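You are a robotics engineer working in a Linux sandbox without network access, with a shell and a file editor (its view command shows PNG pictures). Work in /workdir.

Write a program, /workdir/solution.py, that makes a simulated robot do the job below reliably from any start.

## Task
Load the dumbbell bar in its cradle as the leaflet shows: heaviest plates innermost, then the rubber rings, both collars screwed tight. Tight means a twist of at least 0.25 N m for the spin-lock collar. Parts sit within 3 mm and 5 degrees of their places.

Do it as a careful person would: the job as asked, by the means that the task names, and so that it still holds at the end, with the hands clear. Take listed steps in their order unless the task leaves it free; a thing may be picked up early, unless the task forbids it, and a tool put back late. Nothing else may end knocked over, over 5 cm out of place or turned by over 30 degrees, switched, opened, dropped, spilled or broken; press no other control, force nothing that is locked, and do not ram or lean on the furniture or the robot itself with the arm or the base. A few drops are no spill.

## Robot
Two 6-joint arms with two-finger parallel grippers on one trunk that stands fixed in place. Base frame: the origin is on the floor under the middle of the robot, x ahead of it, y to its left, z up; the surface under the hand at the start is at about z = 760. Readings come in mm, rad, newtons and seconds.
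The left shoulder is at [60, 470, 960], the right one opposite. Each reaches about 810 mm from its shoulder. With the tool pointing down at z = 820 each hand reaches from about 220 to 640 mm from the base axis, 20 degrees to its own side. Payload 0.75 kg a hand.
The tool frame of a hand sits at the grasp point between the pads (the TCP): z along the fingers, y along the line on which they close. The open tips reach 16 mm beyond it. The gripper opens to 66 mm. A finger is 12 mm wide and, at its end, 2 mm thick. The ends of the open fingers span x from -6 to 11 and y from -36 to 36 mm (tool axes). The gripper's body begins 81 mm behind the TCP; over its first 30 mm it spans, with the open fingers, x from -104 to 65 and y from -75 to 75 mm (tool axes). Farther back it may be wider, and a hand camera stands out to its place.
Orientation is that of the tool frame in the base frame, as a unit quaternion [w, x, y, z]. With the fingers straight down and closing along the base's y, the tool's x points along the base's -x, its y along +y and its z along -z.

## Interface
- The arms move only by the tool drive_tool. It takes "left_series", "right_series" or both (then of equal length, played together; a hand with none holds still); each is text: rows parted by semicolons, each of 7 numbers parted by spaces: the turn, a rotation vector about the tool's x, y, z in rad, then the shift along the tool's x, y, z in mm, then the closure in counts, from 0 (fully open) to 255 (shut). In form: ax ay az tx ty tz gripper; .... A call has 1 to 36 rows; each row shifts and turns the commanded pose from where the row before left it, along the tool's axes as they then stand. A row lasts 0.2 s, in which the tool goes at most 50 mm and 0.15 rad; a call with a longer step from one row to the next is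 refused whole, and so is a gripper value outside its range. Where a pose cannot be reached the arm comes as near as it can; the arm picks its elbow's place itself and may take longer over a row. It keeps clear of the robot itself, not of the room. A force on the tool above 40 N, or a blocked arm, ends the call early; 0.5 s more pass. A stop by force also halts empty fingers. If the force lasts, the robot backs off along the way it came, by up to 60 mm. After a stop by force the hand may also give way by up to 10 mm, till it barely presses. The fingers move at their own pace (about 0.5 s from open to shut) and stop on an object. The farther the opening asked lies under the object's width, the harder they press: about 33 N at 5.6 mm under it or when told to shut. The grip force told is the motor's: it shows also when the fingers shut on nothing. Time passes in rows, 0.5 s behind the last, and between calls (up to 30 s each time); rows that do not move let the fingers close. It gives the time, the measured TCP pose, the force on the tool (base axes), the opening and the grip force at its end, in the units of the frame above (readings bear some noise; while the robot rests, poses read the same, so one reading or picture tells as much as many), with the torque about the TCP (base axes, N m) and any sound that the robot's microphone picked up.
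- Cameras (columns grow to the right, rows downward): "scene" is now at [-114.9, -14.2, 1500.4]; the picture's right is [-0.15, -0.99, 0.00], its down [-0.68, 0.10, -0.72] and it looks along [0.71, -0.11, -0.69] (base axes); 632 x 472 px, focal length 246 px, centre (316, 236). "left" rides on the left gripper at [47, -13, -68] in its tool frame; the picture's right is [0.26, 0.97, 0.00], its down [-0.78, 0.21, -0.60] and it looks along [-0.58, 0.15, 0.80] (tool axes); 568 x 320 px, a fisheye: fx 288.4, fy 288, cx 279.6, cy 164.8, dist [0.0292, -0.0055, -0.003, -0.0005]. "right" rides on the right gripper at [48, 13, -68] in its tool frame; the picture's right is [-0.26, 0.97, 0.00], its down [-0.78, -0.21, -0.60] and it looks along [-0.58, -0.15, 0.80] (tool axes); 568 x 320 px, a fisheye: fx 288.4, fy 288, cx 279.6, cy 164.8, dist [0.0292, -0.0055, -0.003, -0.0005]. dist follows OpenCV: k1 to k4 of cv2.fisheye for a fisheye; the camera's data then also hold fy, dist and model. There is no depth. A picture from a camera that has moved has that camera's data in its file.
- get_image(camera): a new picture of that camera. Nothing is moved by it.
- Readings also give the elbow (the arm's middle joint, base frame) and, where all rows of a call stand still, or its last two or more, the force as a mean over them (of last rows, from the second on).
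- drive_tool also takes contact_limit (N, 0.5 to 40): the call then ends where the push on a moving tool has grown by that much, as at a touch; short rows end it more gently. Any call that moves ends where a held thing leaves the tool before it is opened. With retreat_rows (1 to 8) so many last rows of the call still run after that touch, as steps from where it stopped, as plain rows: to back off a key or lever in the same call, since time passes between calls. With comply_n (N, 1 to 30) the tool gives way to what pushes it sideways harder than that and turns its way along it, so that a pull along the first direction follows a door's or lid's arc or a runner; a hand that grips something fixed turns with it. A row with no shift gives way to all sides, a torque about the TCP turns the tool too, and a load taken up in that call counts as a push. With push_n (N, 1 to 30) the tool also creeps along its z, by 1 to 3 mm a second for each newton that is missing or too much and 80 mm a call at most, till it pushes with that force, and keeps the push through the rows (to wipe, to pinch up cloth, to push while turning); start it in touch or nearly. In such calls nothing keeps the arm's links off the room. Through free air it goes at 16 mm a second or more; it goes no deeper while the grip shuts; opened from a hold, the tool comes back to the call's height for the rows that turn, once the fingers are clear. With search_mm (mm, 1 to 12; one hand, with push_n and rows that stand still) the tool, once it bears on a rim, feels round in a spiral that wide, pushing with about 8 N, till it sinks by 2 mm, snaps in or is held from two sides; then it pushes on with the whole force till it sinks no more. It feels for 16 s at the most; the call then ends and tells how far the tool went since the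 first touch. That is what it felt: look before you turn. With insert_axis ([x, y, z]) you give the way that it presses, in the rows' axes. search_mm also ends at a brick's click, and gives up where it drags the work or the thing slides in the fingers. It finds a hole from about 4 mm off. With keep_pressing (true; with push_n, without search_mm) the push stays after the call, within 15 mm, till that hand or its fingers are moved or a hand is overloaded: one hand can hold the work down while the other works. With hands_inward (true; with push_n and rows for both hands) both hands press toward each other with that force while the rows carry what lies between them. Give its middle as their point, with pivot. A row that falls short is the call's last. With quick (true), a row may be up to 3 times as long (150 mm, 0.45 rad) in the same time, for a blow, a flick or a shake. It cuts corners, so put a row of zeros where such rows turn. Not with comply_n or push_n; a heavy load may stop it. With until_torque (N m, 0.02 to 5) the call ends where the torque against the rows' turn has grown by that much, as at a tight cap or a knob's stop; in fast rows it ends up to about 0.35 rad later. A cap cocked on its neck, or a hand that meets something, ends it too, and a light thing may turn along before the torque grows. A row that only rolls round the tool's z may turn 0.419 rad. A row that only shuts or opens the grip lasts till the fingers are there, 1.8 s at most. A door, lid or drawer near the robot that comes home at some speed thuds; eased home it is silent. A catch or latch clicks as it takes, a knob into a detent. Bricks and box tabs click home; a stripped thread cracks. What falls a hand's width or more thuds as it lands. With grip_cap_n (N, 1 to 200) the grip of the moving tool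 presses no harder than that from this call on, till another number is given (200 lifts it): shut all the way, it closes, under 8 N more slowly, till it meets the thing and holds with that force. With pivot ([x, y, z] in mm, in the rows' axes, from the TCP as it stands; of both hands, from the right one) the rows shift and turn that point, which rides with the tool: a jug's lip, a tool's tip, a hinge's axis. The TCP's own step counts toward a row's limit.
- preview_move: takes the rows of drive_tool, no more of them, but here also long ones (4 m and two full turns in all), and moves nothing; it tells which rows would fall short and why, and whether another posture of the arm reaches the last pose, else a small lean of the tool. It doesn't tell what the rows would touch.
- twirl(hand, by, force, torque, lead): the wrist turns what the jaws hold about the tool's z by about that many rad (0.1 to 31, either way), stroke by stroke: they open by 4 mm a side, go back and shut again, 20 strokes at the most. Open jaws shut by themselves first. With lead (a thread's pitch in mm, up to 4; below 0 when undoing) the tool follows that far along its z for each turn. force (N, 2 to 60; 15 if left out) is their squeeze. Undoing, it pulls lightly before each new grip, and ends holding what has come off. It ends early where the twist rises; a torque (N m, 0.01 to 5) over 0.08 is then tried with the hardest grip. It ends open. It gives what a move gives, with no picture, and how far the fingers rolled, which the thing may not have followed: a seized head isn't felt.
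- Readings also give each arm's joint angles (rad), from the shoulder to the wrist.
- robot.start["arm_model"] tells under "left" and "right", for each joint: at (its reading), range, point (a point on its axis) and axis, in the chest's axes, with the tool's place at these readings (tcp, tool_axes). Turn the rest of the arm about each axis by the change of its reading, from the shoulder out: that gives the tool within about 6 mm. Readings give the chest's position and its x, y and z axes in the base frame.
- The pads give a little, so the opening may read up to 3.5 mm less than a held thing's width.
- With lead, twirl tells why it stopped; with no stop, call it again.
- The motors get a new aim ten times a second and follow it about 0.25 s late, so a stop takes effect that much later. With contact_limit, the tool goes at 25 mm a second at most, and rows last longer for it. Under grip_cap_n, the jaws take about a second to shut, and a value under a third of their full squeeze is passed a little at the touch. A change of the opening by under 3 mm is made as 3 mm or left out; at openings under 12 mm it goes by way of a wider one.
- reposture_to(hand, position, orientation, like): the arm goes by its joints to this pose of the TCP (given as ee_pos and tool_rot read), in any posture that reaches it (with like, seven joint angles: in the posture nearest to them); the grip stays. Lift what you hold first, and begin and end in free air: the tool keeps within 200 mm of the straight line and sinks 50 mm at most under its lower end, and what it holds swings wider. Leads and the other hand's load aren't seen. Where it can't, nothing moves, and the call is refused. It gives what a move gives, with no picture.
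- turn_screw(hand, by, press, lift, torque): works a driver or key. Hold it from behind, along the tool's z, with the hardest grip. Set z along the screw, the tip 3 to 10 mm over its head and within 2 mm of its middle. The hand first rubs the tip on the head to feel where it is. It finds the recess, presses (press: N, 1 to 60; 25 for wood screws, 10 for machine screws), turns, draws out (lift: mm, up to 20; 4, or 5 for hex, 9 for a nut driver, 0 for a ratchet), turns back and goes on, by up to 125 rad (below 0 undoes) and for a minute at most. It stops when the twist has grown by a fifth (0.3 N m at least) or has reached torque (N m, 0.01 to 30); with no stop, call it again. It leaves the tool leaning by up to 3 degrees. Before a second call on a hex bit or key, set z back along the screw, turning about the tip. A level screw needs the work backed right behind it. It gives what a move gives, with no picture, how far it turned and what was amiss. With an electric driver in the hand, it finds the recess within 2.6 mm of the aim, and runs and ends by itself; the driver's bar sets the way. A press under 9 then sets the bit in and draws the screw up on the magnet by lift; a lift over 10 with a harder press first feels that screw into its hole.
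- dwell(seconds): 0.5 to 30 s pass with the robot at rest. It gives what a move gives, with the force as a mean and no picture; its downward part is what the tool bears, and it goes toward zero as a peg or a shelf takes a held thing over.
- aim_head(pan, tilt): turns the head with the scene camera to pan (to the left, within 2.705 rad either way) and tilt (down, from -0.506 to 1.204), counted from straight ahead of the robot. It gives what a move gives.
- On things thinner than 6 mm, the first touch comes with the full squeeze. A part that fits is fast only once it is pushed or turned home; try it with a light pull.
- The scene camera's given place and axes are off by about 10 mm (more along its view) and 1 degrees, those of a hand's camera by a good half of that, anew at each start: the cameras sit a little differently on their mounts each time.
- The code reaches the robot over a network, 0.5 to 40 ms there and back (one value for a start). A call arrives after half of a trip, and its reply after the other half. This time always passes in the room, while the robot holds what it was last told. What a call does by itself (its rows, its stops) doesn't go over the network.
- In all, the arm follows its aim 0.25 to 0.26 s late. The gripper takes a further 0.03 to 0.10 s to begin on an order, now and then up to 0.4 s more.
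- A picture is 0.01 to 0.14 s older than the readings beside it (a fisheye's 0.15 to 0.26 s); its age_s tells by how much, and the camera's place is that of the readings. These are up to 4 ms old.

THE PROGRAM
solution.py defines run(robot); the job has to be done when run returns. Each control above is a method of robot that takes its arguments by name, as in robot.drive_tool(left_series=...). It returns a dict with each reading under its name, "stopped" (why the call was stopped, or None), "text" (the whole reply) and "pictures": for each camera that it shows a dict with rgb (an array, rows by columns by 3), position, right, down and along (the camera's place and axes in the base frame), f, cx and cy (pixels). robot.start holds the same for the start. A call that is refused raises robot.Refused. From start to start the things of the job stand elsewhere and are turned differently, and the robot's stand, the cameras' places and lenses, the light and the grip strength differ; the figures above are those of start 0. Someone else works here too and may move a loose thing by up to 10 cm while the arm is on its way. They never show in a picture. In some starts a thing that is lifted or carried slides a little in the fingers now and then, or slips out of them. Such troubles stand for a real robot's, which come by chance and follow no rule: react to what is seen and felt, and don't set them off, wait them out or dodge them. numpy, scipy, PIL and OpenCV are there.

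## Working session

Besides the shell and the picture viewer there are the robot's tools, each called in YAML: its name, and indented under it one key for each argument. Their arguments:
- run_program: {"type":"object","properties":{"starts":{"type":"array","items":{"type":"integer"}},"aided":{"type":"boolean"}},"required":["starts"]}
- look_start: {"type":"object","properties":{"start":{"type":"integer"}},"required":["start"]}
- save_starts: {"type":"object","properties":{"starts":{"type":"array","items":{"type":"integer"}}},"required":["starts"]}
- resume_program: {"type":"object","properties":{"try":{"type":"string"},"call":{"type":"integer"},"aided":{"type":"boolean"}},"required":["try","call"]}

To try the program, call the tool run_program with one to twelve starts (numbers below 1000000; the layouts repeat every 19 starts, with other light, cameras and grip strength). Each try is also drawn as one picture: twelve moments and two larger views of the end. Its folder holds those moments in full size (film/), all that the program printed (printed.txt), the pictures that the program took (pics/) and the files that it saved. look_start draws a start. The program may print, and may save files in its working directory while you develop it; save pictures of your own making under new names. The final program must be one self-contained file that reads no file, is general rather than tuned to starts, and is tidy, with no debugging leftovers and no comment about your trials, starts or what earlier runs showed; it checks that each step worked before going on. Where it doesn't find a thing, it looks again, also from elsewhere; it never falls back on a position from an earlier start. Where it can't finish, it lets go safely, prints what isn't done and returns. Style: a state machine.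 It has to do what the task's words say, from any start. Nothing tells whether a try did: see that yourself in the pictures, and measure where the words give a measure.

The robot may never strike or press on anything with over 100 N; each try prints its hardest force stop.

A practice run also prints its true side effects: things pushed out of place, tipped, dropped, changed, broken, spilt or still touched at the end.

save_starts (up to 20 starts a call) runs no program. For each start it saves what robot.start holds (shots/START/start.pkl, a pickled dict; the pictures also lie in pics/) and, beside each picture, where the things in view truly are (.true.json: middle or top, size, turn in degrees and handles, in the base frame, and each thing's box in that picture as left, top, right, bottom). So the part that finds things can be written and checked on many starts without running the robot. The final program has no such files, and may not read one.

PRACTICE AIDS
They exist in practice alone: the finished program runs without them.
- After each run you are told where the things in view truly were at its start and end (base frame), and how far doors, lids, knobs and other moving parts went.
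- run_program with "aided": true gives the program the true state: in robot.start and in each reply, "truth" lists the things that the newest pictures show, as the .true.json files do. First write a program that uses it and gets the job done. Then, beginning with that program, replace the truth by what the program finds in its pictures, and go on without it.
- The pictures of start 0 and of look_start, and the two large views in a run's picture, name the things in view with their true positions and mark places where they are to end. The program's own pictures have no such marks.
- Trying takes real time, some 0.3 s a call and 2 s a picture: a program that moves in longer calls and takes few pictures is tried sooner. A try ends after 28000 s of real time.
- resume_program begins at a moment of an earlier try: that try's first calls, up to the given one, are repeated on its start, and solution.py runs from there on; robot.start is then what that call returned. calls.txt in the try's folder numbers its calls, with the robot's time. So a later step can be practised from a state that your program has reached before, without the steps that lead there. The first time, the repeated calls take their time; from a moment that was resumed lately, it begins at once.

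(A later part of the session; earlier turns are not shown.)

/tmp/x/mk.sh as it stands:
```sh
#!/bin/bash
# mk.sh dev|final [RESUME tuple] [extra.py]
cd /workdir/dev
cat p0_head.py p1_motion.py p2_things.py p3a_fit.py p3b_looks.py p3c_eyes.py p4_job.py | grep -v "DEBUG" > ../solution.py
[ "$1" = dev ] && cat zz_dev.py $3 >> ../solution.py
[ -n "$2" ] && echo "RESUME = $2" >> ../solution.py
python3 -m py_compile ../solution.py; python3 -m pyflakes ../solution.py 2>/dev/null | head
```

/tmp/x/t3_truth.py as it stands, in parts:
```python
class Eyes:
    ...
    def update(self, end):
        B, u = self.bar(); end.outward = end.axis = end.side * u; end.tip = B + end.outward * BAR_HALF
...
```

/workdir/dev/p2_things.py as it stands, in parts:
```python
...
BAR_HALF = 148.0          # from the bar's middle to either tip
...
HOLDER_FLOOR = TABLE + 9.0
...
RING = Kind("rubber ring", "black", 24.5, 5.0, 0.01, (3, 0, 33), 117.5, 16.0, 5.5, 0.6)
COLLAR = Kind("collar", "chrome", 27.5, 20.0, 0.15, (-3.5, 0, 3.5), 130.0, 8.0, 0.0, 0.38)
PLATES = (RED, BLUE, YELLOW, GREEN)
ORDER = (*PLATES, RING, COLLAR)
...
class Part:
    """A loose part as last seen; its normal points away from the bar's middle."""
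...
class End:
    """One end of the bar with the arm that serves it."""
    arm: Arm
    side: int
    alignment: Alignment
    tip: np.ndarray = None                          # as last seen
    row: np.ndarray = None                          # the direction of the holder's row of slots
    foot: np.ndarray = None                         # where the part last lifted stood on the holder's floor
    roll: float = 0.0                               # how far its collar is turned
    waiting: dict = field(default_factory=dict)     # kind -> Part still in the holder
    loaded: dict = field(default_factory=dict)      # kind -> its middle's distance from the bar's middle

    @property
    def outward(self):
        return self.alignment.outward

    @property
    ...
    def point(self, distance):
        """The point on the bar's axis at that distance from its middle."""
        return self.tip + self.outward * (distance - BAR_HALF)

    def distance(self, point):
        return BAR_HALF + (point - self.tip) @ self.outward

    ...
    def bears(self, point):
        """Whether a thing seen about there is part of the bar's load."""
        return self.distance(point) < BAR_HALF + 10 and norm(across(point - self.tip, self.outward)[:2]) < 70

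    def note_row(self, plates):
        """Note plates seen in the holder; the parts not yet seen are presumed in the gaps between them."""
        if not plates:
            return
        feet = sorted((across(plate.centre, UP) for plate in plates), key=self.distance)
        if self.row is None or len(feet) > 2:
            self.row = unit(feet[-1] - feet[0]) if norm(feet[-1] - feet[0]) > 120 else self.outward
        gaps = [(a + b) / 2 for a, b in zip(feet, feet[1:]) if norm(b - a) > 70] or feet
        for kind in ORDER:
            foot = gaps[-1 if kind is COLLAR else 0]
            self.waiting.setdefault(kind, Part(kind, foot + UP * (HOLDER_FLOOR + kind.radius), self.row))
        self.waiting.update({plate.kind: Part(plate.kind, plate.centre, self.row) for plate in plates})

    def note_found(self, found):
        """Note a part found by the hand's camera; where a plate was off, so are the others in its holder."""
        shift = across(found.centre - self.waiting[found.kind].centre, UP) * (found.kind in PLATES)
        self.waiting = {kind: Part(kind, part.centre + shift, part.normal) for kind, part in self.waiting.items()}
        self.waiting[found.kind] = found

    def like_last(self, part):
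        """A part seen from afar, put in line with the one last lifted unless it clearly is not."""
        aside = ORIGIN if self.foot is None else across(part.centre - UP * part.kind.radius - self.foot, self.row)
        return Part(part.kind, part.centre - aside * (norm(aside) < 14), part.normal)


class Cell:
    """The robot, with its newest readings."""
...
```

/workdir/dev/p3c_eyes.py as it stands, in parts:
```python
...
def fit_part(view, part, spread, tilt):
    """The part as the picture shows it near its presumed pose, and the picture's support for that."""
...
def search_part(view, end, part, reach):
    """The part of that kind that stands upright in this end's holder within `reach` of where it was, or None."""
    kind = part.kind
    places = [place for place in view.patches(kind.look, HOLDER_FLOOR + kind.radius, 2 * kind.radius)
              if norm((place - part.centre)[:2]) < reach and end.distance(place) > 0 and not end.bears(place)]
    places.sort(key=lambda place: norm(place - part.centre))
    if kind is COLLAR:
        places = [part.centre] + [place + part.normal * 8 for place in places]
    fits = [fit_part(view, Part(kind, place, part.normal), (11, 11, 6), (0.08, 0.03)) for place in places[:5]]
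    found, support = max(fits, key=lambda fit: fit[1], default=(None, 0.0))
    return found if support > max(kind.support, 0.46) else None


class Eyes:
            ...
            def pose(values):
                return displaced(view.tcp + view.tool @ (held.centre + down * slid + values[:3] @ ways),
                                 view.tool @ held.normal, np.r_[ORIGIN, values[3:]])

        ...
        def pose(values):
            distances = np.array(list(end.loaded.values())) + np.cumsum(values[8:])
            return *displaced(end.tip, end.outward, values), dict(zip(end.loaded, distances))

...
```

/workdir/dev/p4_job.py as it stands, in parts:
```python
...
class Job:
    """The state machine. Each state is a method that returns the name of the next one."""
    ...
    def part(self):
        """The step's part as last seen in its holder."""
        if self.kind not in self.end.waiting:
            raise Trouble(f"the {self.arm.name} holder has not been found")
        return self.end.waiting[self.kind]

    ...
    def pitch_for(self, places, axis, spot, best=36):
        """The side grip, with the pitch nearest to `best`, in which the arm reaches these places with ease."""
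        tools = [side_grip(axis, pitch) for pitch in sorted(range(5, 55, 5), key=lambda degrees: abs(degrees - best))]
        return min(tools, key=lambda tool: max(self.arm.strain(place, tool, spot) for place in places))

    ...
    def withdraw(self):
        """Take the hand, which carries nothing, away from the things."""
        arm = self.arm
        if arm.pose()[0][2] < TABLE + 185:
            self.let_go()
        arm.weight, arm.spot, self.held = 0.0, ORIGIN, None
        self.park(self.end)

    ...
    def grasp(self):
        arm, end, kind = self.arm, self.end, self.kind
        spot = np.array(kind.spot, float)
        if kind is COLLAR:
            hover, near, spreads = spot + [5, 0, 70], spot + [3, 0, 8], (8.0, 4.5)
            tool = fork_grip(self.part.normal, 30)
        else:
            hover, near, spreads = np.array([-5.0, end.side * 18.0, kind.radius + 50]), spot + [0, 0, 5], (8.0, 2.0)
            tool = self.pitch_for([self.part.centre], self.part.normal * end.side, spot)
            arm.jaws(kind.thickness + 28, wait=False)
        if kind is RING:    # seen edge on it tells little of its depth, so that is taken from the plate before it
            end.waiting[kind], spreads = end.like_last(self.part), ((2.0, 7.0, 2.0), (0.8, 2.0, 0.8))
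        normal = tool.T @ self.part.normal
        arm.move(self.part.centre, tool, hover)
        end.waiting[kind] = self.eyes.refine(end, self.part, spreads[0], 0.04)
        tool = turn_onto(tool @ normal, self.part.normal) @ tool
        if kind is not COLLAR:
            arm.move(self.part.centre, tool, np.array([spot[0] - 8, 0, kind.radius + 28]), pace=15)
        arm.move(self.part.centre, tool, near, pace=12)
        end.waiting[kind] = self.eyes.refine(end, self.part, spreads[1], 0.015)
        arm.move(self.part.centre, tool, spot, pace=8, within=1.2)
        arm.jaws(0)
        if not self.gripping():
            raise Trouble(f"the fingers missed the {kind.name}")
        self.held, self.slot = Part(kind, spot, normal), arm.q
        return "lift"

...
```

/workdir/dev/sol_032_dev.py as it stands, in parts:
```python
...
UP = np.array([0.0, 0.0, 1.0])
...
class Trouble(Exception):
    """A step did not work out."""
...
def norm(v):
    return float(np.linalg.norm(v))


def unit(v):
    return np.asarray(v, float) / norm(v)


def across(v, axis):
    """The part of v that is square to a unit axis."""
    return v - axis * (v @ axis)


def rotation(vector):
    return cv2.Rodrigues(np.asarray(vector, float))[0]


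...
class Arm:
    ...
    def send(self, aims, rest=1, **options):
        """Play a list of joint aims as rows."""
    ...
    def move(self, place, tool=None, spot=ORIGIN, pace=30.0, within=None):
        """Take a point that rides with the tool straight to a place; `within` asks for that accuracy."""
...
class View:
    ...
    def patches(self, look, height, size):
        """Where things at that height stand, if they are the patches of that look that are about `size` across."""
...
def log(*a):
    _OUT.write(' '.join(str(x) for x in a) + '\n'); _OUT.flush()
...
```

View /workdir/runs/032_start1004/film.png

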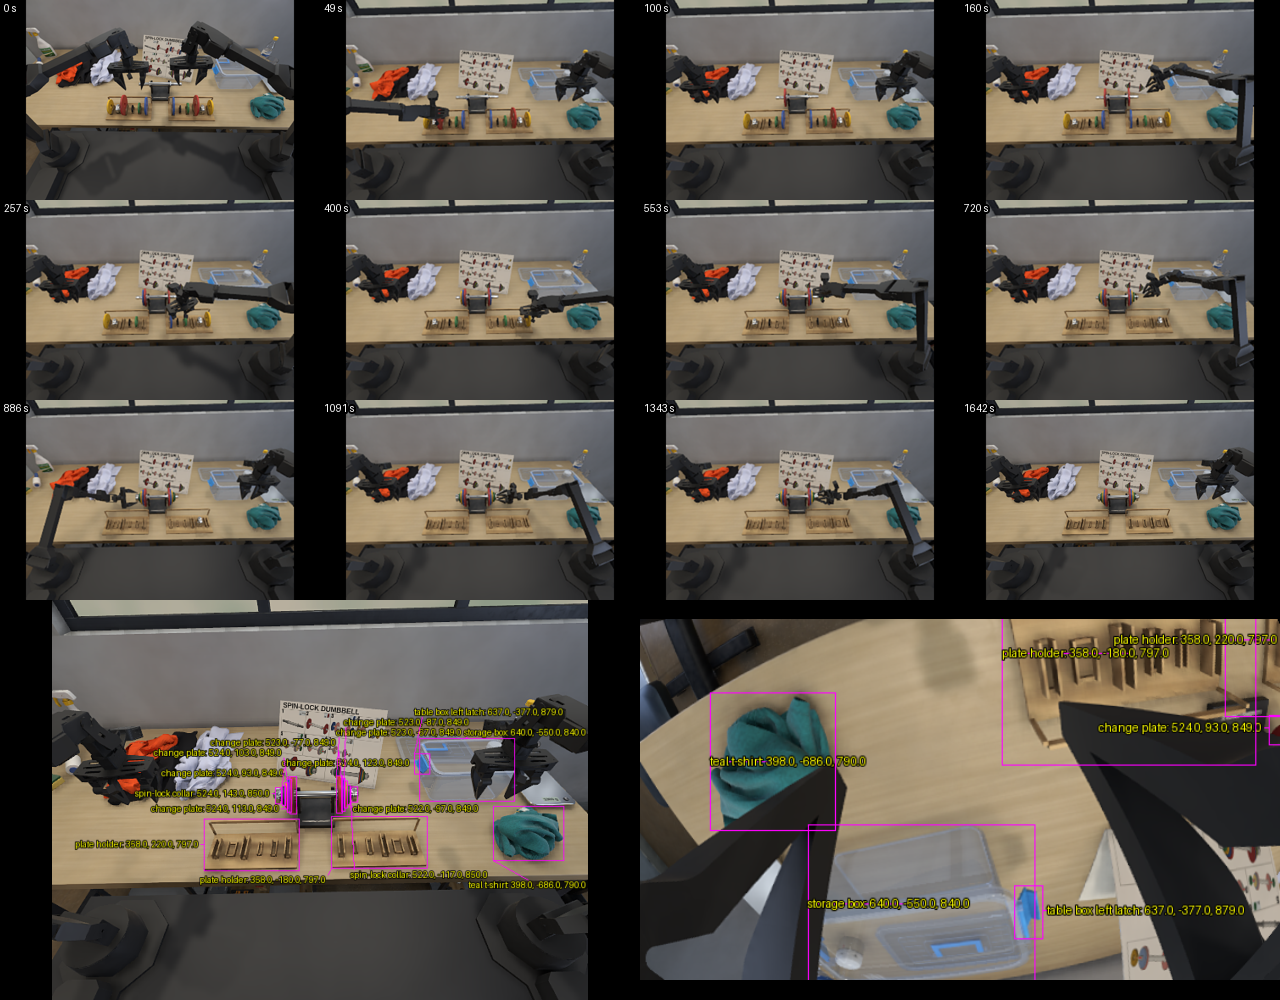

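```bash
cd /workdir; for d in runs/0{17,28,30,31,32}_*; do n=$(grep -c "TROUBLE.*left the tool\|TROUBLE.*left the fingers" $d/out.txt); m=$(grep -c "TROUBLE.*slid" $d/out.txt); [ "$n$m" != 00 ] && echo "$d drops=$n slides=$m $(tail -1 $d/printed.txt | cut -c1-60)"; done; ls -d runs/0{17,28,30,31,32}_* | wc -l; grep -h -B1 -A0 "TROUBLE.*left the tool\|TROUBLE.*left the fingers" runs/0{28,30,31}_*/out.txt | cut -c1-260 | grep TROUBLE; cat dev/ex8.py; cat runs/029*/out.txt | grep -i "drop" | cut -c1-170 | head -60
```

```text
runs/017_start0 drops=0 slides=3 Done: the bar is loaded and both collars are tight.
runs/017_start2 drops=0 slides=1 Done: the bar is loaded and both collars are tight.
runs/028_start14 drops=0 slides=1 Stopped, as the right rubber ring is not to be seen. Not don
runs/028_start17 drops=0 slides=1 Done: the bar is loaded and both collars are tight.
runs/028_start2 drops=1 slides=0 Stopped, as the right arm was stopped: stopped in row 1 (rig
runs/028_start3 drops=0 slides=1 Done: the bar is loaded and both collars are tight.
runs/030_start12 drops=0 slides=1 Done: the bar is loaded and both collars are tight.
runs/030_start2 drops=0 slides=1 Done: the bar is loaded and both collars are tight.
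runs/030_start6 drops=0 slides=2 Done: the bar is loaded and both collars are tight.
runs/031_start12 drops=0 slides=1 Done: the bar is loaded and both collars are tight.
runs/031_start6 drops=0 slides=1 Done: the bar is loaded and both collars are tight.
runs/032_start1003 drops=2 slides=1 Done: the bar is loaded and both collars are tight.
runs/032_start1011 drops=0 slides=1 Done: the bar is loaded and both collars are tight.
42
!! TROUBLE the right arm was stopped: stopped in row 5 (right hand): the held thing left the tool; the commanded pose is now the measured one | part [620, -166, 825] y-178 t90 bar [525, 20, 850] y-90 t0 cradle [525, 20, 812] y-90 t0 holder [358, -180, 797] y-9

# drop experiment
import random
_call = Cell.call
DROP = dict(rows=None)
def call(self, control, **a):
    if control == 'drive_tool' and DROP['rows'] is not None:
        key = [k for k in a if k.endswith('_series')][0]; rows = a[key].split('; '); out = []
        for r in rows:
            DROP['rows'] -= 1
            out.append(r if DROP['rows'] >= 0 else r.rsplit(' ', 1)[0] + f" {DROP['closure']}")
        a[key] = '; '.join(out)
    return _call(self, control, **a)
Cell.call = call
_carry = Job.carry
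def carry(self):
    arm, kind = self.arm, self.kind
    rnd = random.Random(int(self.cell.reply['time_s'] * 1000) + int(self.end.tip[0] * 1000))
    n = rnd.randint(2, 27); DROP.update(rows=n, closure=int((66 - (55 if kind is COLLAR else kind.thickness + 2)) / 0.259))
    with suppress(Trouble):
        _carry(self)
        arm.move(self.end.point(BAR_HALF + kind.thickness / 2 + 8), self.line[1], arm.spot, pace=8)
    DROP['rows'] = None; arm.closure = DROP['closure']; arm.weight = 0
    at = arm.pose(arm.spot)[0]; arm.spot = ORIGIN; self.held = None
    with suppress(Trouble): arm.send([], rest=15)
    name = {RING: 'rubber ring', COLLAR: 'spin-lock collar'}.get(kind, 'change plate')
    c = [t for t in self.cell.robot.truth if t['name'] == name and abs(t['size'][0] - 2 * kind.radius) < 2]
    t = min(c, key=lambda t: norm(t['centre'] - at)) if c else None
    log('DROP', arm.name, kind.look, 'row', n, 'from', self.part.centre, 'tip', self.end.tip, '->', t and (t['centre'], t['yaw'], t['tilt']))
    self.rise(arm)
    self.park(self.end); self.cell.picture('scene')
    self.steps.pop(0); self.troubles = 0
    if not self.steps: return None
    self.end, self.kind = self.steps[0]
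    return 'find' if self.end.rough is None else 'sight_bar'
Job.carry = carry
def give_up(self):
    with suppress(Trouble): self.withdraw()
    self.steps.pop(0); self.troubles = 0
    if not self.steps: return None
    self.end, self.kind = self.steps[0]
    return 'find'
Job.give_up = give_up
TRIES = 1
DROP left red row 3 from [351.4 232.  835.8] tip [526.  168.4 845. ] -> ([349.0, 182.0, 824.0], -89.0, 25)
DROP right red row 23 from [ 360.7 -199.9  837.3] tip [ 526.1 -125.5  841.6] -> ([524.0, -142.0, 824.0], -91.0, 84)
DROP left blue row 2 from [351.3  93.4 828. ] tip [526.  168.4 845. ] -> ([350.0, 96.0, 825.0], 81.0, 90)
DROP right blue row 3 from [359.8 -61.7 829.7] tip [ 526.1 -125.5  841.6] -> ([354.0, -65.0, 826.0], 0.0, 90)
DROP left yellow row 25 from [351.4 326.2 816.5] tip [526.  168.4 845. ] -> ([466.0, 182.0, 807.0], -177.0, 90)
DROP right yellow row 12 from [ 360.  -297.2  816.7] tip [ 526.1 -125.5  841.6] -> None
DROP right green row 27 from [ 360.4 -152.4  807.3] tip [ 524.3 -123.6  841.9] -> None
DROP right black row 24 from [ 359.5 -106.3  798. ] tip [ 524.5 -123.7  842. ] -> ([594.0, -263.0, 771.0], -5.0, 159)
DROP left chrome row 22 from [346.  278.6 794.9] tip [523.6 170.2 847.1] -> ([538.0, 201.0, 770.0], -136.0, 0)
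DROP left red row 2 from [290.8 281.8 834.8] tip [480.1 217.8 847.6] -> ([298.0, 292.0, 833.0], 85.0, 90)
DROP right red row 5 from [ 308.6 -155.2  835.8] tip [475.9 -79.4 846.9] -> ([305.0, -202.0, 834.0], 89.0, 143)
DROP left blue row 5 from [283.6 143.8 827.3] tip [480.1 217.8 847.6] -> ([287.0, 189.0, 835.0], 96.0, 143)
DROP right blue row 12 from [308.4 -15.4 828.1] tip [475.9 -79.4 846.9] -> ([698.0, -105.0, 816.0], -15.0, 90)
DROP left yellow row 14 from [301.6 380.7 817.4] tip [480.1 217.8 847.6] -> ([504.0, 280.0, 807.0], 0.0, 90)
DROP right green row 3 from [ 309.8 -108.2  804.5] tip [475.5 -78.1 844.8] -> ([306.0, -86.0, 805.0], -90.0, 36)
DROP left chrome row 24 from [296.4 343.3 793.7] tip [479.5 219.1 848.2] -> ([480.0, 207.0, 770.0], -104.0, 0)
DROP left red row 27 from [295.  152.4 827.2] tip [471.9  68.8 855. ] -> ([466.0, 76.0, 824.0], -91.0, 89)
DROP right red row 10 from [ 301.1 -300.8  832.9] tip [ 476.5 -223.5  848.5] -> ([466.0, 77.0, 824.0], -92.0, 90)
DROP left blue row 10 from [296.4  16.7 817.8] tip [471.9  68.8 855. ] -> ([418.0, 53.0, 817.0], -3.0, 90)
DROP right blue row 19 from [ 301.8 -163.3  825.5] tip [ 476.5 -223.5  848.5] -> ([481.0, -269.0, 817.0], 178.0, 90)
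DROP left yellow row 27 from [295.4 250.1 810.4] tip [471.9  68.8 855. ] -> ([481.0, 92.0, 807.0], -178.0, 90)
DROP right yellow row 10 from [ 306.5 -394.2  816.2] tip [ 476.5 -223.5  848.5] -> ([483.0, 92.0, 806.0], 2.0, 90)
DROP left green row 20 from [286.1  64.4 796.8] tip [471.9  68.8 855. ] -> ([363.0, 111.0, 771.0], -56.0, 170)
DROP right green row 10 from [ 300.9 -256.5  802.3] tip [ 476.5 -223.5  848.5] -> ([363.0, 111.0, 771.0], -56.0, 170)
DROP left black row 21 from [285.3 111.2 787. ] tip [471.9  68.8 855. ] -> ([464.0, 78.0, 873.0], -110.0, 63)
DROP right black row 7 from [ 299.1 -210.2  793.3] tip [ 471.9 -223.   848.9] -> ([354.0, -227.0, 794.0], 179.0, 90)
DROP right chrome row 2 from [ 303.4 -353.1  796.3] tip [ 471.8 -223.2  848.9] -> ([303.0, -363.0, 795.0], 92.0, 159)
DROP left red row 11 from [362.3 213.6 830.4] tip [519.7 120.3 856.5] -> ([647.0, 33.0, 776.0], 43.0, 10)
DROP right red row 6 from [ 359.7 -262.5  837.1] tip [ 524.1 -185.3  845.5] -> None
DROP left blue row 2 from [360.7  75.7 821.4] tip [519.7 120.3 856.5] -> None
DROP right blue row 9 from [ 364.4 -122.1  831.3] tip [ 524.1 -185.3  845.5] -> ([311.0, -101.0, 794.0], 9.0, 31)
DROP left yellow row 12 from [353.7 300.8 812.9] tip [519.7 120.3 856.5] -> ([712.0, 153.0, 806.0], 168.0, 90)
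DROP right yellow row 21 from [ 351.1 -354.7  814.8] tip [ 524.1 -185.3  845.5] -> None
DROP left green row 19 from [357.1 121.6 803.3] tip [519.7 120.3 856.5] -> None
DROP right green row 16 from [ 366.9 -216.7  806.6] tip [ 524.1 -185.3  845.5] -> None
DROP left black row 12 from [364.7 169.6 792.2] tip [519.7 120.3 856.5] -> None
DROP right black row 2 from [ 358.4 -168.2  799. ] tip [ 519.9 -179.6  831.8] -> None
DROP left chrome row 10 from [363.5 237.5 803.3] tip [519.1 119.6 855.4] -> None
DROP right chrome row 20 from [ 338.4 -297.3  796. ] tip [ 521.1 -177.5  830.8] -> None
```

```bash
cd /workdir/dev; python3 - <<'E'
def sub(p, a, b):
    s=open(p).read(); assert s.count(a)==1, (p, a, s.count(a)); open(p,'w').write(s.replace(a,b))
sub('p2_things.py','''    foot: np.ndarray = None                         # where the part last lifted stood on the holder's floor
''','''    lifted: Kind = None                             # the part last lifted; if not on the bar, it may be anywhere
    foot: np.ndarray = None                         # where that part stood
''')
sub('p2_things.py','''        if not plates:
            return
        feet = sorted((across(plate.centre, UP) for plate in plates), key=self.distance)
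        if self.row is None or len(feet) > 2:
            self.row = unit(feet[-1] - feet[0]) if norm(feet[-1] - feet[0]) > 120 else self.outward
        gaps = [(a + b) / 2 for a, b in zip(feet, feet[1:]) if norm(b - a) > 70] or feet
        for kind in ORDER:
            foot = gaps[-1 if kind is COLLAR else 0]
            self.waiting.setdefault(kind, Part(kind, foot + UP * (HOLDER_FLOOR + kind.radius), self.row))
        self.waiting.update({plate.kind: Part(plate.kind, plate.centre, self.row) for plate in plates})
''','''        if plates and self.lifted is None:
            feet = sorted((across(plate.centre, UP) for plate in plates), key=self.distance)
            self.row = unit(feet[-1] - feet[0]) if norm(feet[-1] - feet[0]) > 120 else self.outward
            gaps = [(a + b) / 2 for a, b in zip(feet, feet[1:]) if norm(b - a) > 70] or feet
            for kind in ORDER:
                foot = gaps[-1 if kind is COLLAR else 0]
                self.waiting[kind] = Part(kind, foot + UP * (HOLDER_FLOOR + kind.radius), self.row)
        self.waiting.update({plate.kind: Part(plate.kind, plate.centre, self.row) for plate in plates})
''')
sub('p2_things.py','''        shift = across(found.centre - self.waiting[found.kind].centre, UP) * (found.kind in PLATES)
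''','''        in_holder = found.kind in PLATES and found.kind is not self.lifted
        shift = across(found.centre - self.waiting[found.kind].centre, UP) * in_holder
''')
sub('p3c_eyes.py','''    """The part of that kind that stands upright in this end's holder within `reach` of where it was, or None."""
    kind = part.kind
    places = [place for place in view.patches(kind.look, HOLDER_FLOOR + kind.radius, 2 * kind.radius)
              if norm((place - part.centre)[:2]) < reach and end.distance(place) > 0 and not end.bears(place)]
    places.sort(key=lambda place: norm(place - part.centre))
    if kind is COLLAR:
        places = [part.centre] + [place + part.normal * 8 for place in places]
    fits = [fit_part(view, Part(kind, place, part.normal), (11, 11, 6), (0.08, 0.03)) for place in places[:5]]
''','''    """The part of that kind that stands upright on this end's side within `reach` of where it was, or None."""
    kind = part.kind
    dropped = kind in PLATES and kind is end.lifted
    places = [place for place in view.patches(kind.look, HOLDER_FLOOR + kind.radius, 2 * kind.radius)
              if norm((place - part.centre)[:2]) < reach and end.distance(place) > 0 and (dropped or not end.bears(place))]
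    places.sort(key=lambda place: norm(place - part.centre))
    if kind is COLLAR:
        places = [part.centre] + [place + part.normal * 8 for place in places]
    normals = [rotation(UP * np.radians(yaw)) @ end.row for yaw in range(-75, 91, 15)] if dropped else [part.normal]
    fits = [fit_part(view, Part(kind, place, normal), (11, 11, 6), (0.08, 0.03))
            for place in places[:5] for normal in normals]
''')
sub('p4_job.py','''        self.held, self.slot = Part(kind, spot, normal), arm.q
''','''        self.held, self.slot, end.lifted = Part(kind, spot, normal), arm.q, kind
''')
sub('p4_job.py','''            tool = self.pitch_for([self.part.centre], self.part.normal * end.side, spot)
''','''            tool = self.pitch_for([self.part.centre], self.part.normal * end.side, spot, 20 if end.strayed(self.part) else 36)
''')
sub('p2_things.py','''    def like_last(self, part):
''','''    def strayed(self, part):
        """Whether a part stands behind its holder's row, toward the bar or beyond it."""
        return (part.centre - self.waiting[COLLAR].centre) @ np.cross(self.row * self.side, UP) > 40

    def like_last(self, part):
''')
E
cat > ex9.py <<'E'

# drop experiment: the first carry of each plate loses it while being lowered
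import random
_call = Cell.call
DROP = dict(rows=None, done=set())
def call(self, control, **a):
    if control == 'drive_tool' and DROP['rows'] is not None:
        key = [k for k in a if k.endswith('_series')][0]; rows = a[key].split('; '); out = []
        for r in rows:
            DROP['rows'] -= 1
            out.append(r if DROP['rows'] >= 0 else r.rsplit(' ', 1)[0] + f" {DROP['closure']}")
        a[key] = '; '.join(out)
    return _call(self, control, **a)
Cell.call = call
_carry = Job.carry
def carry(self):
    arm, kind = self.arm, self.kind
    if (arm.name, kind) in DROP['done']: return _carry(self)
    DROP['done'].add((arm.name, kind))
    rnd = random.Random(int(self.cell.reply['time_s'] * 1000) + int(self.end.tip[0] * 1000))
    n = rnd.randint(14, 25); DROP.update(rows=n, closure=int((66 - (55 if kind is COLLAR else kind.thickness + 8)) / 0.259))
    with suppress(Trouble):
        _carry(self)
        arm.move(self.end.point(BAR_HALF + kind.thickness / 2 + 15), self.line[1], arm.spot, pace=8)
    DROP['rows'] = None; arm.closure = DROP['closure']; arm.weight = 0
    at = arm.pose(arm.spot)[0]
    with suppress(Trouble): arm.send([], rest=8)
    name = {RING: 'rubber ring', COLLAR: 'spin-lock collar'}.get(kind, 'change plate')
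    c = [t for t in self.cell.robot.truth if t['name'] == name and abs(t['size'][0] - 2 * kind.radius) < 2]
    t = min(c, key=lambda t: norm(t['centre'] - at)) if c else None
    log('DROP', arm.name, kind.look, 'row', n, 'from', self.part.centre, 'tip', self.end.tip, '->', t and (t['centre'], t['yaw'], t['tilt']))
    raise Trouble('dropped on purpose')
Job.carry = carry
_sd = Job.step_done
def step_done(self):
    r = _sd(self); log('STEP OK')
    return None if self.kind is RING else r
Job.step_done = step_done
def give_up(self):
    log('GAVE UP', self.arm.name, self.kind.look)
    with suppress(Trouble): self.withdraw()
    end = self.end
    self.steps = [s for s in self.steps if s[0] is not end]; self.troubles = 0
    if not self.steps or self.steps[0][1] is RING: return None
    self.end, self.kind = self.steps[0]
    return 'sight_bar'
Job.give_up = give_up
TRIES = 3
E
./mk.sh dev "" ex9.py; cd ..
```

```text
(no output)
```

run_program:
  starts: [0,1,13,17]
  aided: true

```text
start 0: the program crashed; ended at 254 s after 142 calls; force stops 0; side effects: none; picture: runs/033_start0/film.png
truly, at the start (base frame, mm): change plate middle [348.0, 327.0, 815.0], turned 88.0 degrees; change plate middle [348.0, 235.0, 833.0], turned 87.0 degrees; rubber ring middle [349.0, 189.0, 794.0], turned 88.0 degrees; change plate middle [349.0, 143.0, 803.0], turned 88.0 degrees; change plate middle [349.0, 97.0, 825.0], turned 87.0 degrees; change plate middle [355.0, -65.0, 825.0], turned 172.0 degrees; rubber ring middle [355.0, -111.0, 794.0], turned 172.0 degrees; change plate middle [355.0, -157.0, 803.0], turned 172.0 degrees; change plate middle [355.0, -203.0, 833.0], turned 170.0 degrees; change plate middle [355.0, -295.0, 815.0],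 turned 172.0 degrees; spin-lock collar middle [348.0, 281.0, 796.0], turned -89.0 degrees; spin-lock collar middle [355.0, -249.0, 796.0], turned -91.0 degrees; plate holder middle [358.0, -180.0, 797.0], turned -90.0 degrees; dumbbell bar middle [525.0, 20.0, 850.0], turned -90.0 degrees; plate holder middle [352.0, 212.0, 797.0], turned -90.0 degrees; loading cradle middle [525.0, 20.0, 812.0], turned -90.0 degrees
truly, at the end (base frame, mm): 
truly, parts that move: table box left latch turns from 0 (shut) to 150 (open) degrees: 148 at the start, 148 to 148 on the way, 148 at the end
Trouble in carry: dropped on purpose
Trouble in find: the left 1 kg plate is not to be seen
Trouble in find: the left 1 kg plate is not to be seen
Trouble in find: the left 1 kg plate is not to be seen
Trouble in carry: dropped on purpose
Trouble in find: the right 1 kg plate is not to be seen
Trouble in grasp: the right 1 kg plate is no longer where it was
Trouble in find: the right 1 kg plate is not to be seen
Traceback (most recent call last):
  File "solution.py", line 1581, in run
    pickle.dump(POSES, open('poses.pkl', 'wb')); pickle.dump(VIS, open('vis.pkl', 'wb')); pickle.dump(tap.log, open('log.pkl', 'wb')); pickle.dump(job.eyes.mounts, open('mounts.pkl', 'wb')); pickle.dump(snaps, open('snaps.pkl', 'wb'))
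                                                 ~~~~~~~~~~~^^^^^^^^^^^^^^^^^^^^^^^^^^^^
_pickle.PicklingError: Can't pickle <class '<run_path>.Kind'>: import of module '<run_path>' failed

start 1: the program crashed; ended at 498 s after 343 calls; force stops 4, the hardest at 47 N; side effects: none; picture: runs/033_start1/film.png
truly, at the start (base frame, mm): change plate middle [300.0, 384.0, 815.0], turned 86.0 degrees; change plate middle [296.0, 292.0, 833.0], turned 86.0 degrees; rubber ring middle [294.0, 246.0, 794.0], turned 86.0 degrees; change plate middle [293.0, 200.0, 803.0], turned 86.0 degrees; change plate middle [291.0, 154.0, 825.0], turned 86.0 degrees; change plate middle [305.0, -15.0, 825.0], turned 172.0 degrees; rubber ring middle [305.0, -61.0, 794.0], turned 172.0 degrees; change plate middle [305.0, -107.0, 803.0], turned 172.0 degrees; change plate middle [305.0, -153.0, 833.0], turned 170.0 degrees; change plate middle [305.0, -245.0, 815.0], turned 172.0 degrees; spin-lock collar middle [298.0, 338.0, 796.0], turned -92.0 degrees; spin-lock collar middle [305.0, -199.0, 796.0], turned -91.0 degrees; plate holder middle [308.0, -130.0, 797.0], turned -90.0 degrees; dumbbell bar middle [475.0, 70.0, 850.0], turned -90.0 degrees; plate holder middle [298.0, 269.0, 797.0], turned -92.0 degrees; loading cradle middle [475.0, 70.0, 812.0], turned -90.0 degrees
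truly, at the end (base frame, mm): change plate middle [464.0, 237.0, 807.0], turned -176.0 degrees; change plate middle [476.0, 150.0, 849.0], turned 179.0 degrees; rubber ring middle [294.0, 247.0, 794.0], turned -11.0 degrees; change plate middle [293.0, 201.0, 804.0], turned 11.0 degrees; change plate middle [477.0, 162.0, 849.0], turned 179.0 degrees; change plate middle [305.0, -15.0, 825.0], turned -110.0 degrees; rubber ring middle [305.0, -61.0, 794.0], turned -110.0 degrees; change plate middle [305.0, -107.0, 804.0], turned -100.0 degrees; change plate middle [459.0, -92.0, 823.0], turned -44.0 degrees; change plate middle [305.0, -245.0, 816.0], turned -37.0 degrees; spin-lock collar middle [298.0, 338.0, 796.0], turned -92.0 degrees; spin-lock collar middle [305.0, -199.0, 796.0], turned -91.0 degrees; plate holder middle [298.0, 269.0, 797.0], turned -92.0 degrees; table box left latch middle [587.0, -327.0, 879.0], turned to 148.0 degrees (shut 0.0, open 150.0); teal t-shirt middle [348.0, -635.0, 790.0], its own corners (two of the hem, then the upper outer ends) [[271.0, -615.0, 762.0], [337.0, -664.0, 765.0], [336.0, -721.0, 761.0], [293.0, -546.0, 761.0]], the middle of its top edge [447.0, -660.0, 769.0], 18% lying open; storage box middle [590.0, -500.0, 840.0], turned -89.0 degrees
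truly, parts that move: table box left latch turns from 0 (shut) to 150 (open) degrees: 148 at the start, 148 to 148 on the way, 148 at the end
Trouble in carry: dropped on purpose
Trouble in carry: dropped on purpose
Trouble in sight_bar: the right end of the bar is not where it was
Trouble in sight_bar: the right end of the bar is not where it was
Trouble in grasp: the right arm was stopped: stopped in row 2 (right hand): the force on the tool passed its limit at 47 N (the readings are from after the stop); the commanded pose is now the measured one
Trouble in carry: dropped on purpose
Trouble in push: the left end of the bar is not where it was
Trouble in carry: dropped on purpose
Trouble in grasp: the left arm was stopped: stopped in row 2 (left hand): the force on the tool passed its limit at 40 N (the readings are from after the stop); the commanded pose is now the measured one
Trouble in grasp: the left arm was stopped: stopped in row 5 (left hand): the force on the tool passed its limit at 40 N (the readings are from after the stop); the commanded pose is now the measured one
Trouble in grasp: the left arm was stopped: stopped in row 3 (left hand): the force on the tool passed its limit at 40 N (the readings are from after the stop); the commanded pose is now the measured one
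Traceback (most recent call last):
  File "solution.py", line 1581, in run
    pickle.dump(POSES, open('poses.pkl', 'wb')); pickle.dump(VIS, open('vis.pkl', 'wb')); pickle.dump(tap.log, open('log.pkl', 'wb')); pickle.dump(job.eyes.mounts, open('mounts.pkl', 'wb')); pickle.dump(snaps, open('snaps.pkl', 'wb'))
                                                 ~~~~~~~~~~~^^^^^^^^^^^^^^^^^^^^^^^^^^^^
_pickle.PicklingError: Can't pickle <class '<run_path>.Kind'>: import of module '<run_path>' failed

start 13: the program crashed; ended at 243 s after 144 calls; force stops 2, the hardest at 46 N; side effects: none; picture: runs/033_start13/film.png
truly, at the start (base frame, mm): change plate middle [295.0, 227.0, 815.0], turned 87.0 degrees; change plate middle [294.0, 135.0, 833.0], turned 87.0 degrees; rubber ring middle [294.0, 89.0, 794.0], turned 87.0 degrees; change plate middle [293.0, 43.0, 803.0], turned 87.0 degrees; change plate middle [293.0, -3.0, 825.0], turned 87.0 degrees; change plate middle [305.0, -165.0, 825.0], turned 172.0 degrees; rubber ring middle [305.0, -211.0, 794.0], turned 172.0 degrees; change plate middle [305.0, -257.0, 803.0], turned 172.0 degrees; change plate middle [305.0, -303.0, 833.0], turned 170.0 degrees; change plate middle [305.0, -395.0, 815.0], turned 172.0 degrees; spin-lock collar middle [295.0, 181.0, 796.0], turned -90.0 degrees; spin-lock collar middle [305.0, -349.0, 796.0], turned -91.0 degrees; plate holder middle [297.0, 112.0, 797.0], turned -91.0 degrees; dumbbell bar middle [475.0, -80.0, 850.0], turned -90.0 degrees; loading cradle middle [475.0, -80.0, 812.0], turned -90.0 degrees; plate holder middle [308.0, -280.0, 797.0], turned -90.0 degrees
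truly, at the end (base frame, mm): change plate middle [295.0, 227.0, 816.0], turned -171.0 degrees; change plate middle [473.0, 79.0, 824.0], turned -91.0 degrees; rubber ring middle [294.0, 89.0, 794.0], turned -63.0 degrees; change plate middle [293.0, 44.0, 804.0], turned -5.0 degrees; change plate middle [293.0, -2.0, 826.0], turned -10.0 degrees; change plate middle [305.0, -165.0, 826.0], turned -155.0 degrees; rubber ring middle [305.0, -211.0, 794.0], turned -4.0 degrees; change plate middle [305.0, -257.0, 804.0], turned -7.0 degrees; change plate middle [467.0, -248.0, 822.0], turned -92.0 degrees; change plate middle [305.0, -395.0, 816.0], turned -150.0 degrees; spin-lock collar middle [295.0, 181.0, 796.0], turned -89.0 degrees; spin-lock collar middle [305.0, -349.0, 796.0], turned -91.0 degrees; plate holder middle [308.0, -280.0, 797.0], turned -90.0 degrees; table box left latch middle [587.0, -477.0, 879.0], turned to 148.0 degrees (shut 0.0, open 150.0); dumbbell bar middle [475.0, -80.0, 850.0], turned -91.0 degrees; plate holder middle [297.0, 112.0, 797.0], turned -91.0 degrees
truly, parts that move: table box left latch turns from 0 (shut) to 150 (open) degrees: 148 at the start, 148 to 148 on the way, 148 at the end
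Trouble in carry: dropped on purpose
Trouble in grasp: the left arm was stopped: stopped in row 2 (left hand): the force on the tool passed its limit at 40 N (the readings are from after the stop); the commanded pose is now the measured one
Trouble in sight_bar: the left end of the bar is not where it was
Trouble in grasp: the left arm was stopped: stopped in row 2 (left hand): the force on the tool passed its limit at 46 N (the readings are from after the stop); the commanded pose is now the measured one
Trouble in carry: dropped on purpose
Trouble in sight_bar: the right end of the bar is not where it was
Trouble in sight_bar: the right end of the bar is not where it was
Trouble in grasp: the right 1 kg plate is no longer where it was
Traceback (most recent call last):
  File "solution.py", line 1581, in run
    pickle.dump(POSES, open('poses.pkl', 'wb')); pickle.dump(VIS, open('vis.pkl', 'wb')); pickle.dump(tap.log, open('log.pkl', 'wb')); pickle.dump(job.eyes.mounts, open('mounts.pkl', 'wb')); pickle.dump(snaps, open('snaps.pkl', 'wb'))
                                                 ~~~~~~~~~~~^^^^^^^^^^^^^^^^^^^^^^^^^^^^
_pickle.PicklingError: Can't pickle <class '<run_path>.Kind'>: import of module '<run_path>' failed

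start 17: the program crashed; ended at 358 s after 245 calls; force stops 0; side effects: none; picture: runs/033_start17/film.png
truly, at the start (base frame, mm): change plate middle [355.0, 285.0, 815.0], turned 88.0 degrees; change plate middle [355.0, 193.0, 833.0], turned 87.0 degrees; rubber ring middle [355.0, 147.0, 794.0], turned 88.0 degrees; change plate middle [355.0, 101.0, 803.0], turned 88.0 degrees; change plate middle [355.0, 55.0, 825.0], turned 88.0 degrees; change plate middle [350.0, -118.0, 825.0], turned 171.0 degrees; rubber ring middle [349.0, -164.0, 794.0], turned 171.0 degrees; change plate middle [348.0, -210.0, 803.0], turned 171.0 degrees; change plate middle [347.0, -256.0, 833.0], turned 169.0 degrees; change plate middle [345.0, -348.0, 815.0], turned 171.0 degrees; spin-lock collar middle [355.0, 239.0, 796.0], turned -89.0 degrees; spin-lock collar middle [346.0, -302.0, 796.0], turned -92.0 degrees; plate holder middle [358.0, 170.0, 797.0], turned -90.0 degrees; dumbbell bar middle [525.0, -30.0, 850.0], turned -90.0 degrees; plate holder middle [350.0, -233.0, 797.0], turned -91.0 degrees; loading cradle middle [525.0, -30.0, 812.0], turned -90.0 degrees
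truly, at the end (base frame, mm): change plate middle [355.0, 285.0, 816.0], turned 1.0 degrees; change plate middle [523.0, 49.0, 849.0], turned -179.0 degrees; rubber ring middle [355.0, 147.0, 794.0], turned 4.0 degrees; change plate middle [355.0, 101.0, 804.0], turned 173.0 degrees; change plate middle [550.0, 159.0, 765.0], turned -93.0 degrees; change plate middle [350.0, -118.0, 826.0], turned -36.0 degrees; rubber ring middle [349.0, -164.0, 794.0], turned -161.0 degrees; change plate middle [348.0, -210.0, 804.0], turned -115.0 degrees; change plate middle [521.0, -192.0, 824.0], turned -88.0 degrees; change plate middle [345.0, -348.0, 816.0], turned -139.0 degrees; spin-lock collar middle [355.0, 239.0, 796.0], turned -89.0 degrees; spin-lock collar middle [346.0, -302.0, 796.0], turned -92.0 degrees; plate holder middle [350.0, -233.0, 797.0], turned -91.0 degrees; plate holder middle [358.0, 170.0, 797.0], turned -90.0 degrees; table box left latch middle [637.0, -427.0, 879.0], turned to 148.0 degrees (shut 0.0, open 150.0); teal t-shirt middle [398.0, -735.0, 790.0], its own corners (two of the hem, then the upper outer ends) [[321.0, -715.0, 762.0], [387.0, -764.0, 765.0], [386.0, -821.0, 761.0], [343.0, -646.0, 761.0]], the middle of its top edge [497.0, -760.0, 769.0], 18% lying open
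truly, parts that move: table box left latch turns from 0 (shut) to 150 (open) degrees: 148 at the start, 148 to 148 on the way, 148 at the end
Trouble in carry: dropped on purpose
Trouble in carry: dropped on purpose
Trouble in sight_bar: the right end of the bar is not where it was
Trouble in sight_bar: the right end of the bar is not where it was
Trouble in grasp: the right 1 kg plate is no longer where it was
Trouble in carry: dropped on purpose
Trouble in grasp: the left 0.75 kg plate is no longer where it was
Trouble in grasp: the left 0.75 kg plate is no longer where it was
Trouble in grasp: the left 0.75 kg plate is no longer where it was
Traceback (most recent call last):
  File "solution.py", line 1581, in run
    pickle.dump(POSES, open('poses.pkl', 'wb')); pickle.dump(VIS, open('vis.pkl', 'wb')); pickle.dump(tap.log, open('log.pkl', 'wb')); pickle.dump(job.eyes.mounts, open('mounts.pkl', 'wb')); pickle.dump(snaps, open('snaps.pkl', 'wb'))
                                                 ~~~~~~~~~~~^^^^^^^^^^^^^^^^^^^^^^^^^^^^
_pickle.PicklingError: Can't pickle <class '<run_path>.Kind'>: import of module '<run_path>' failed
```

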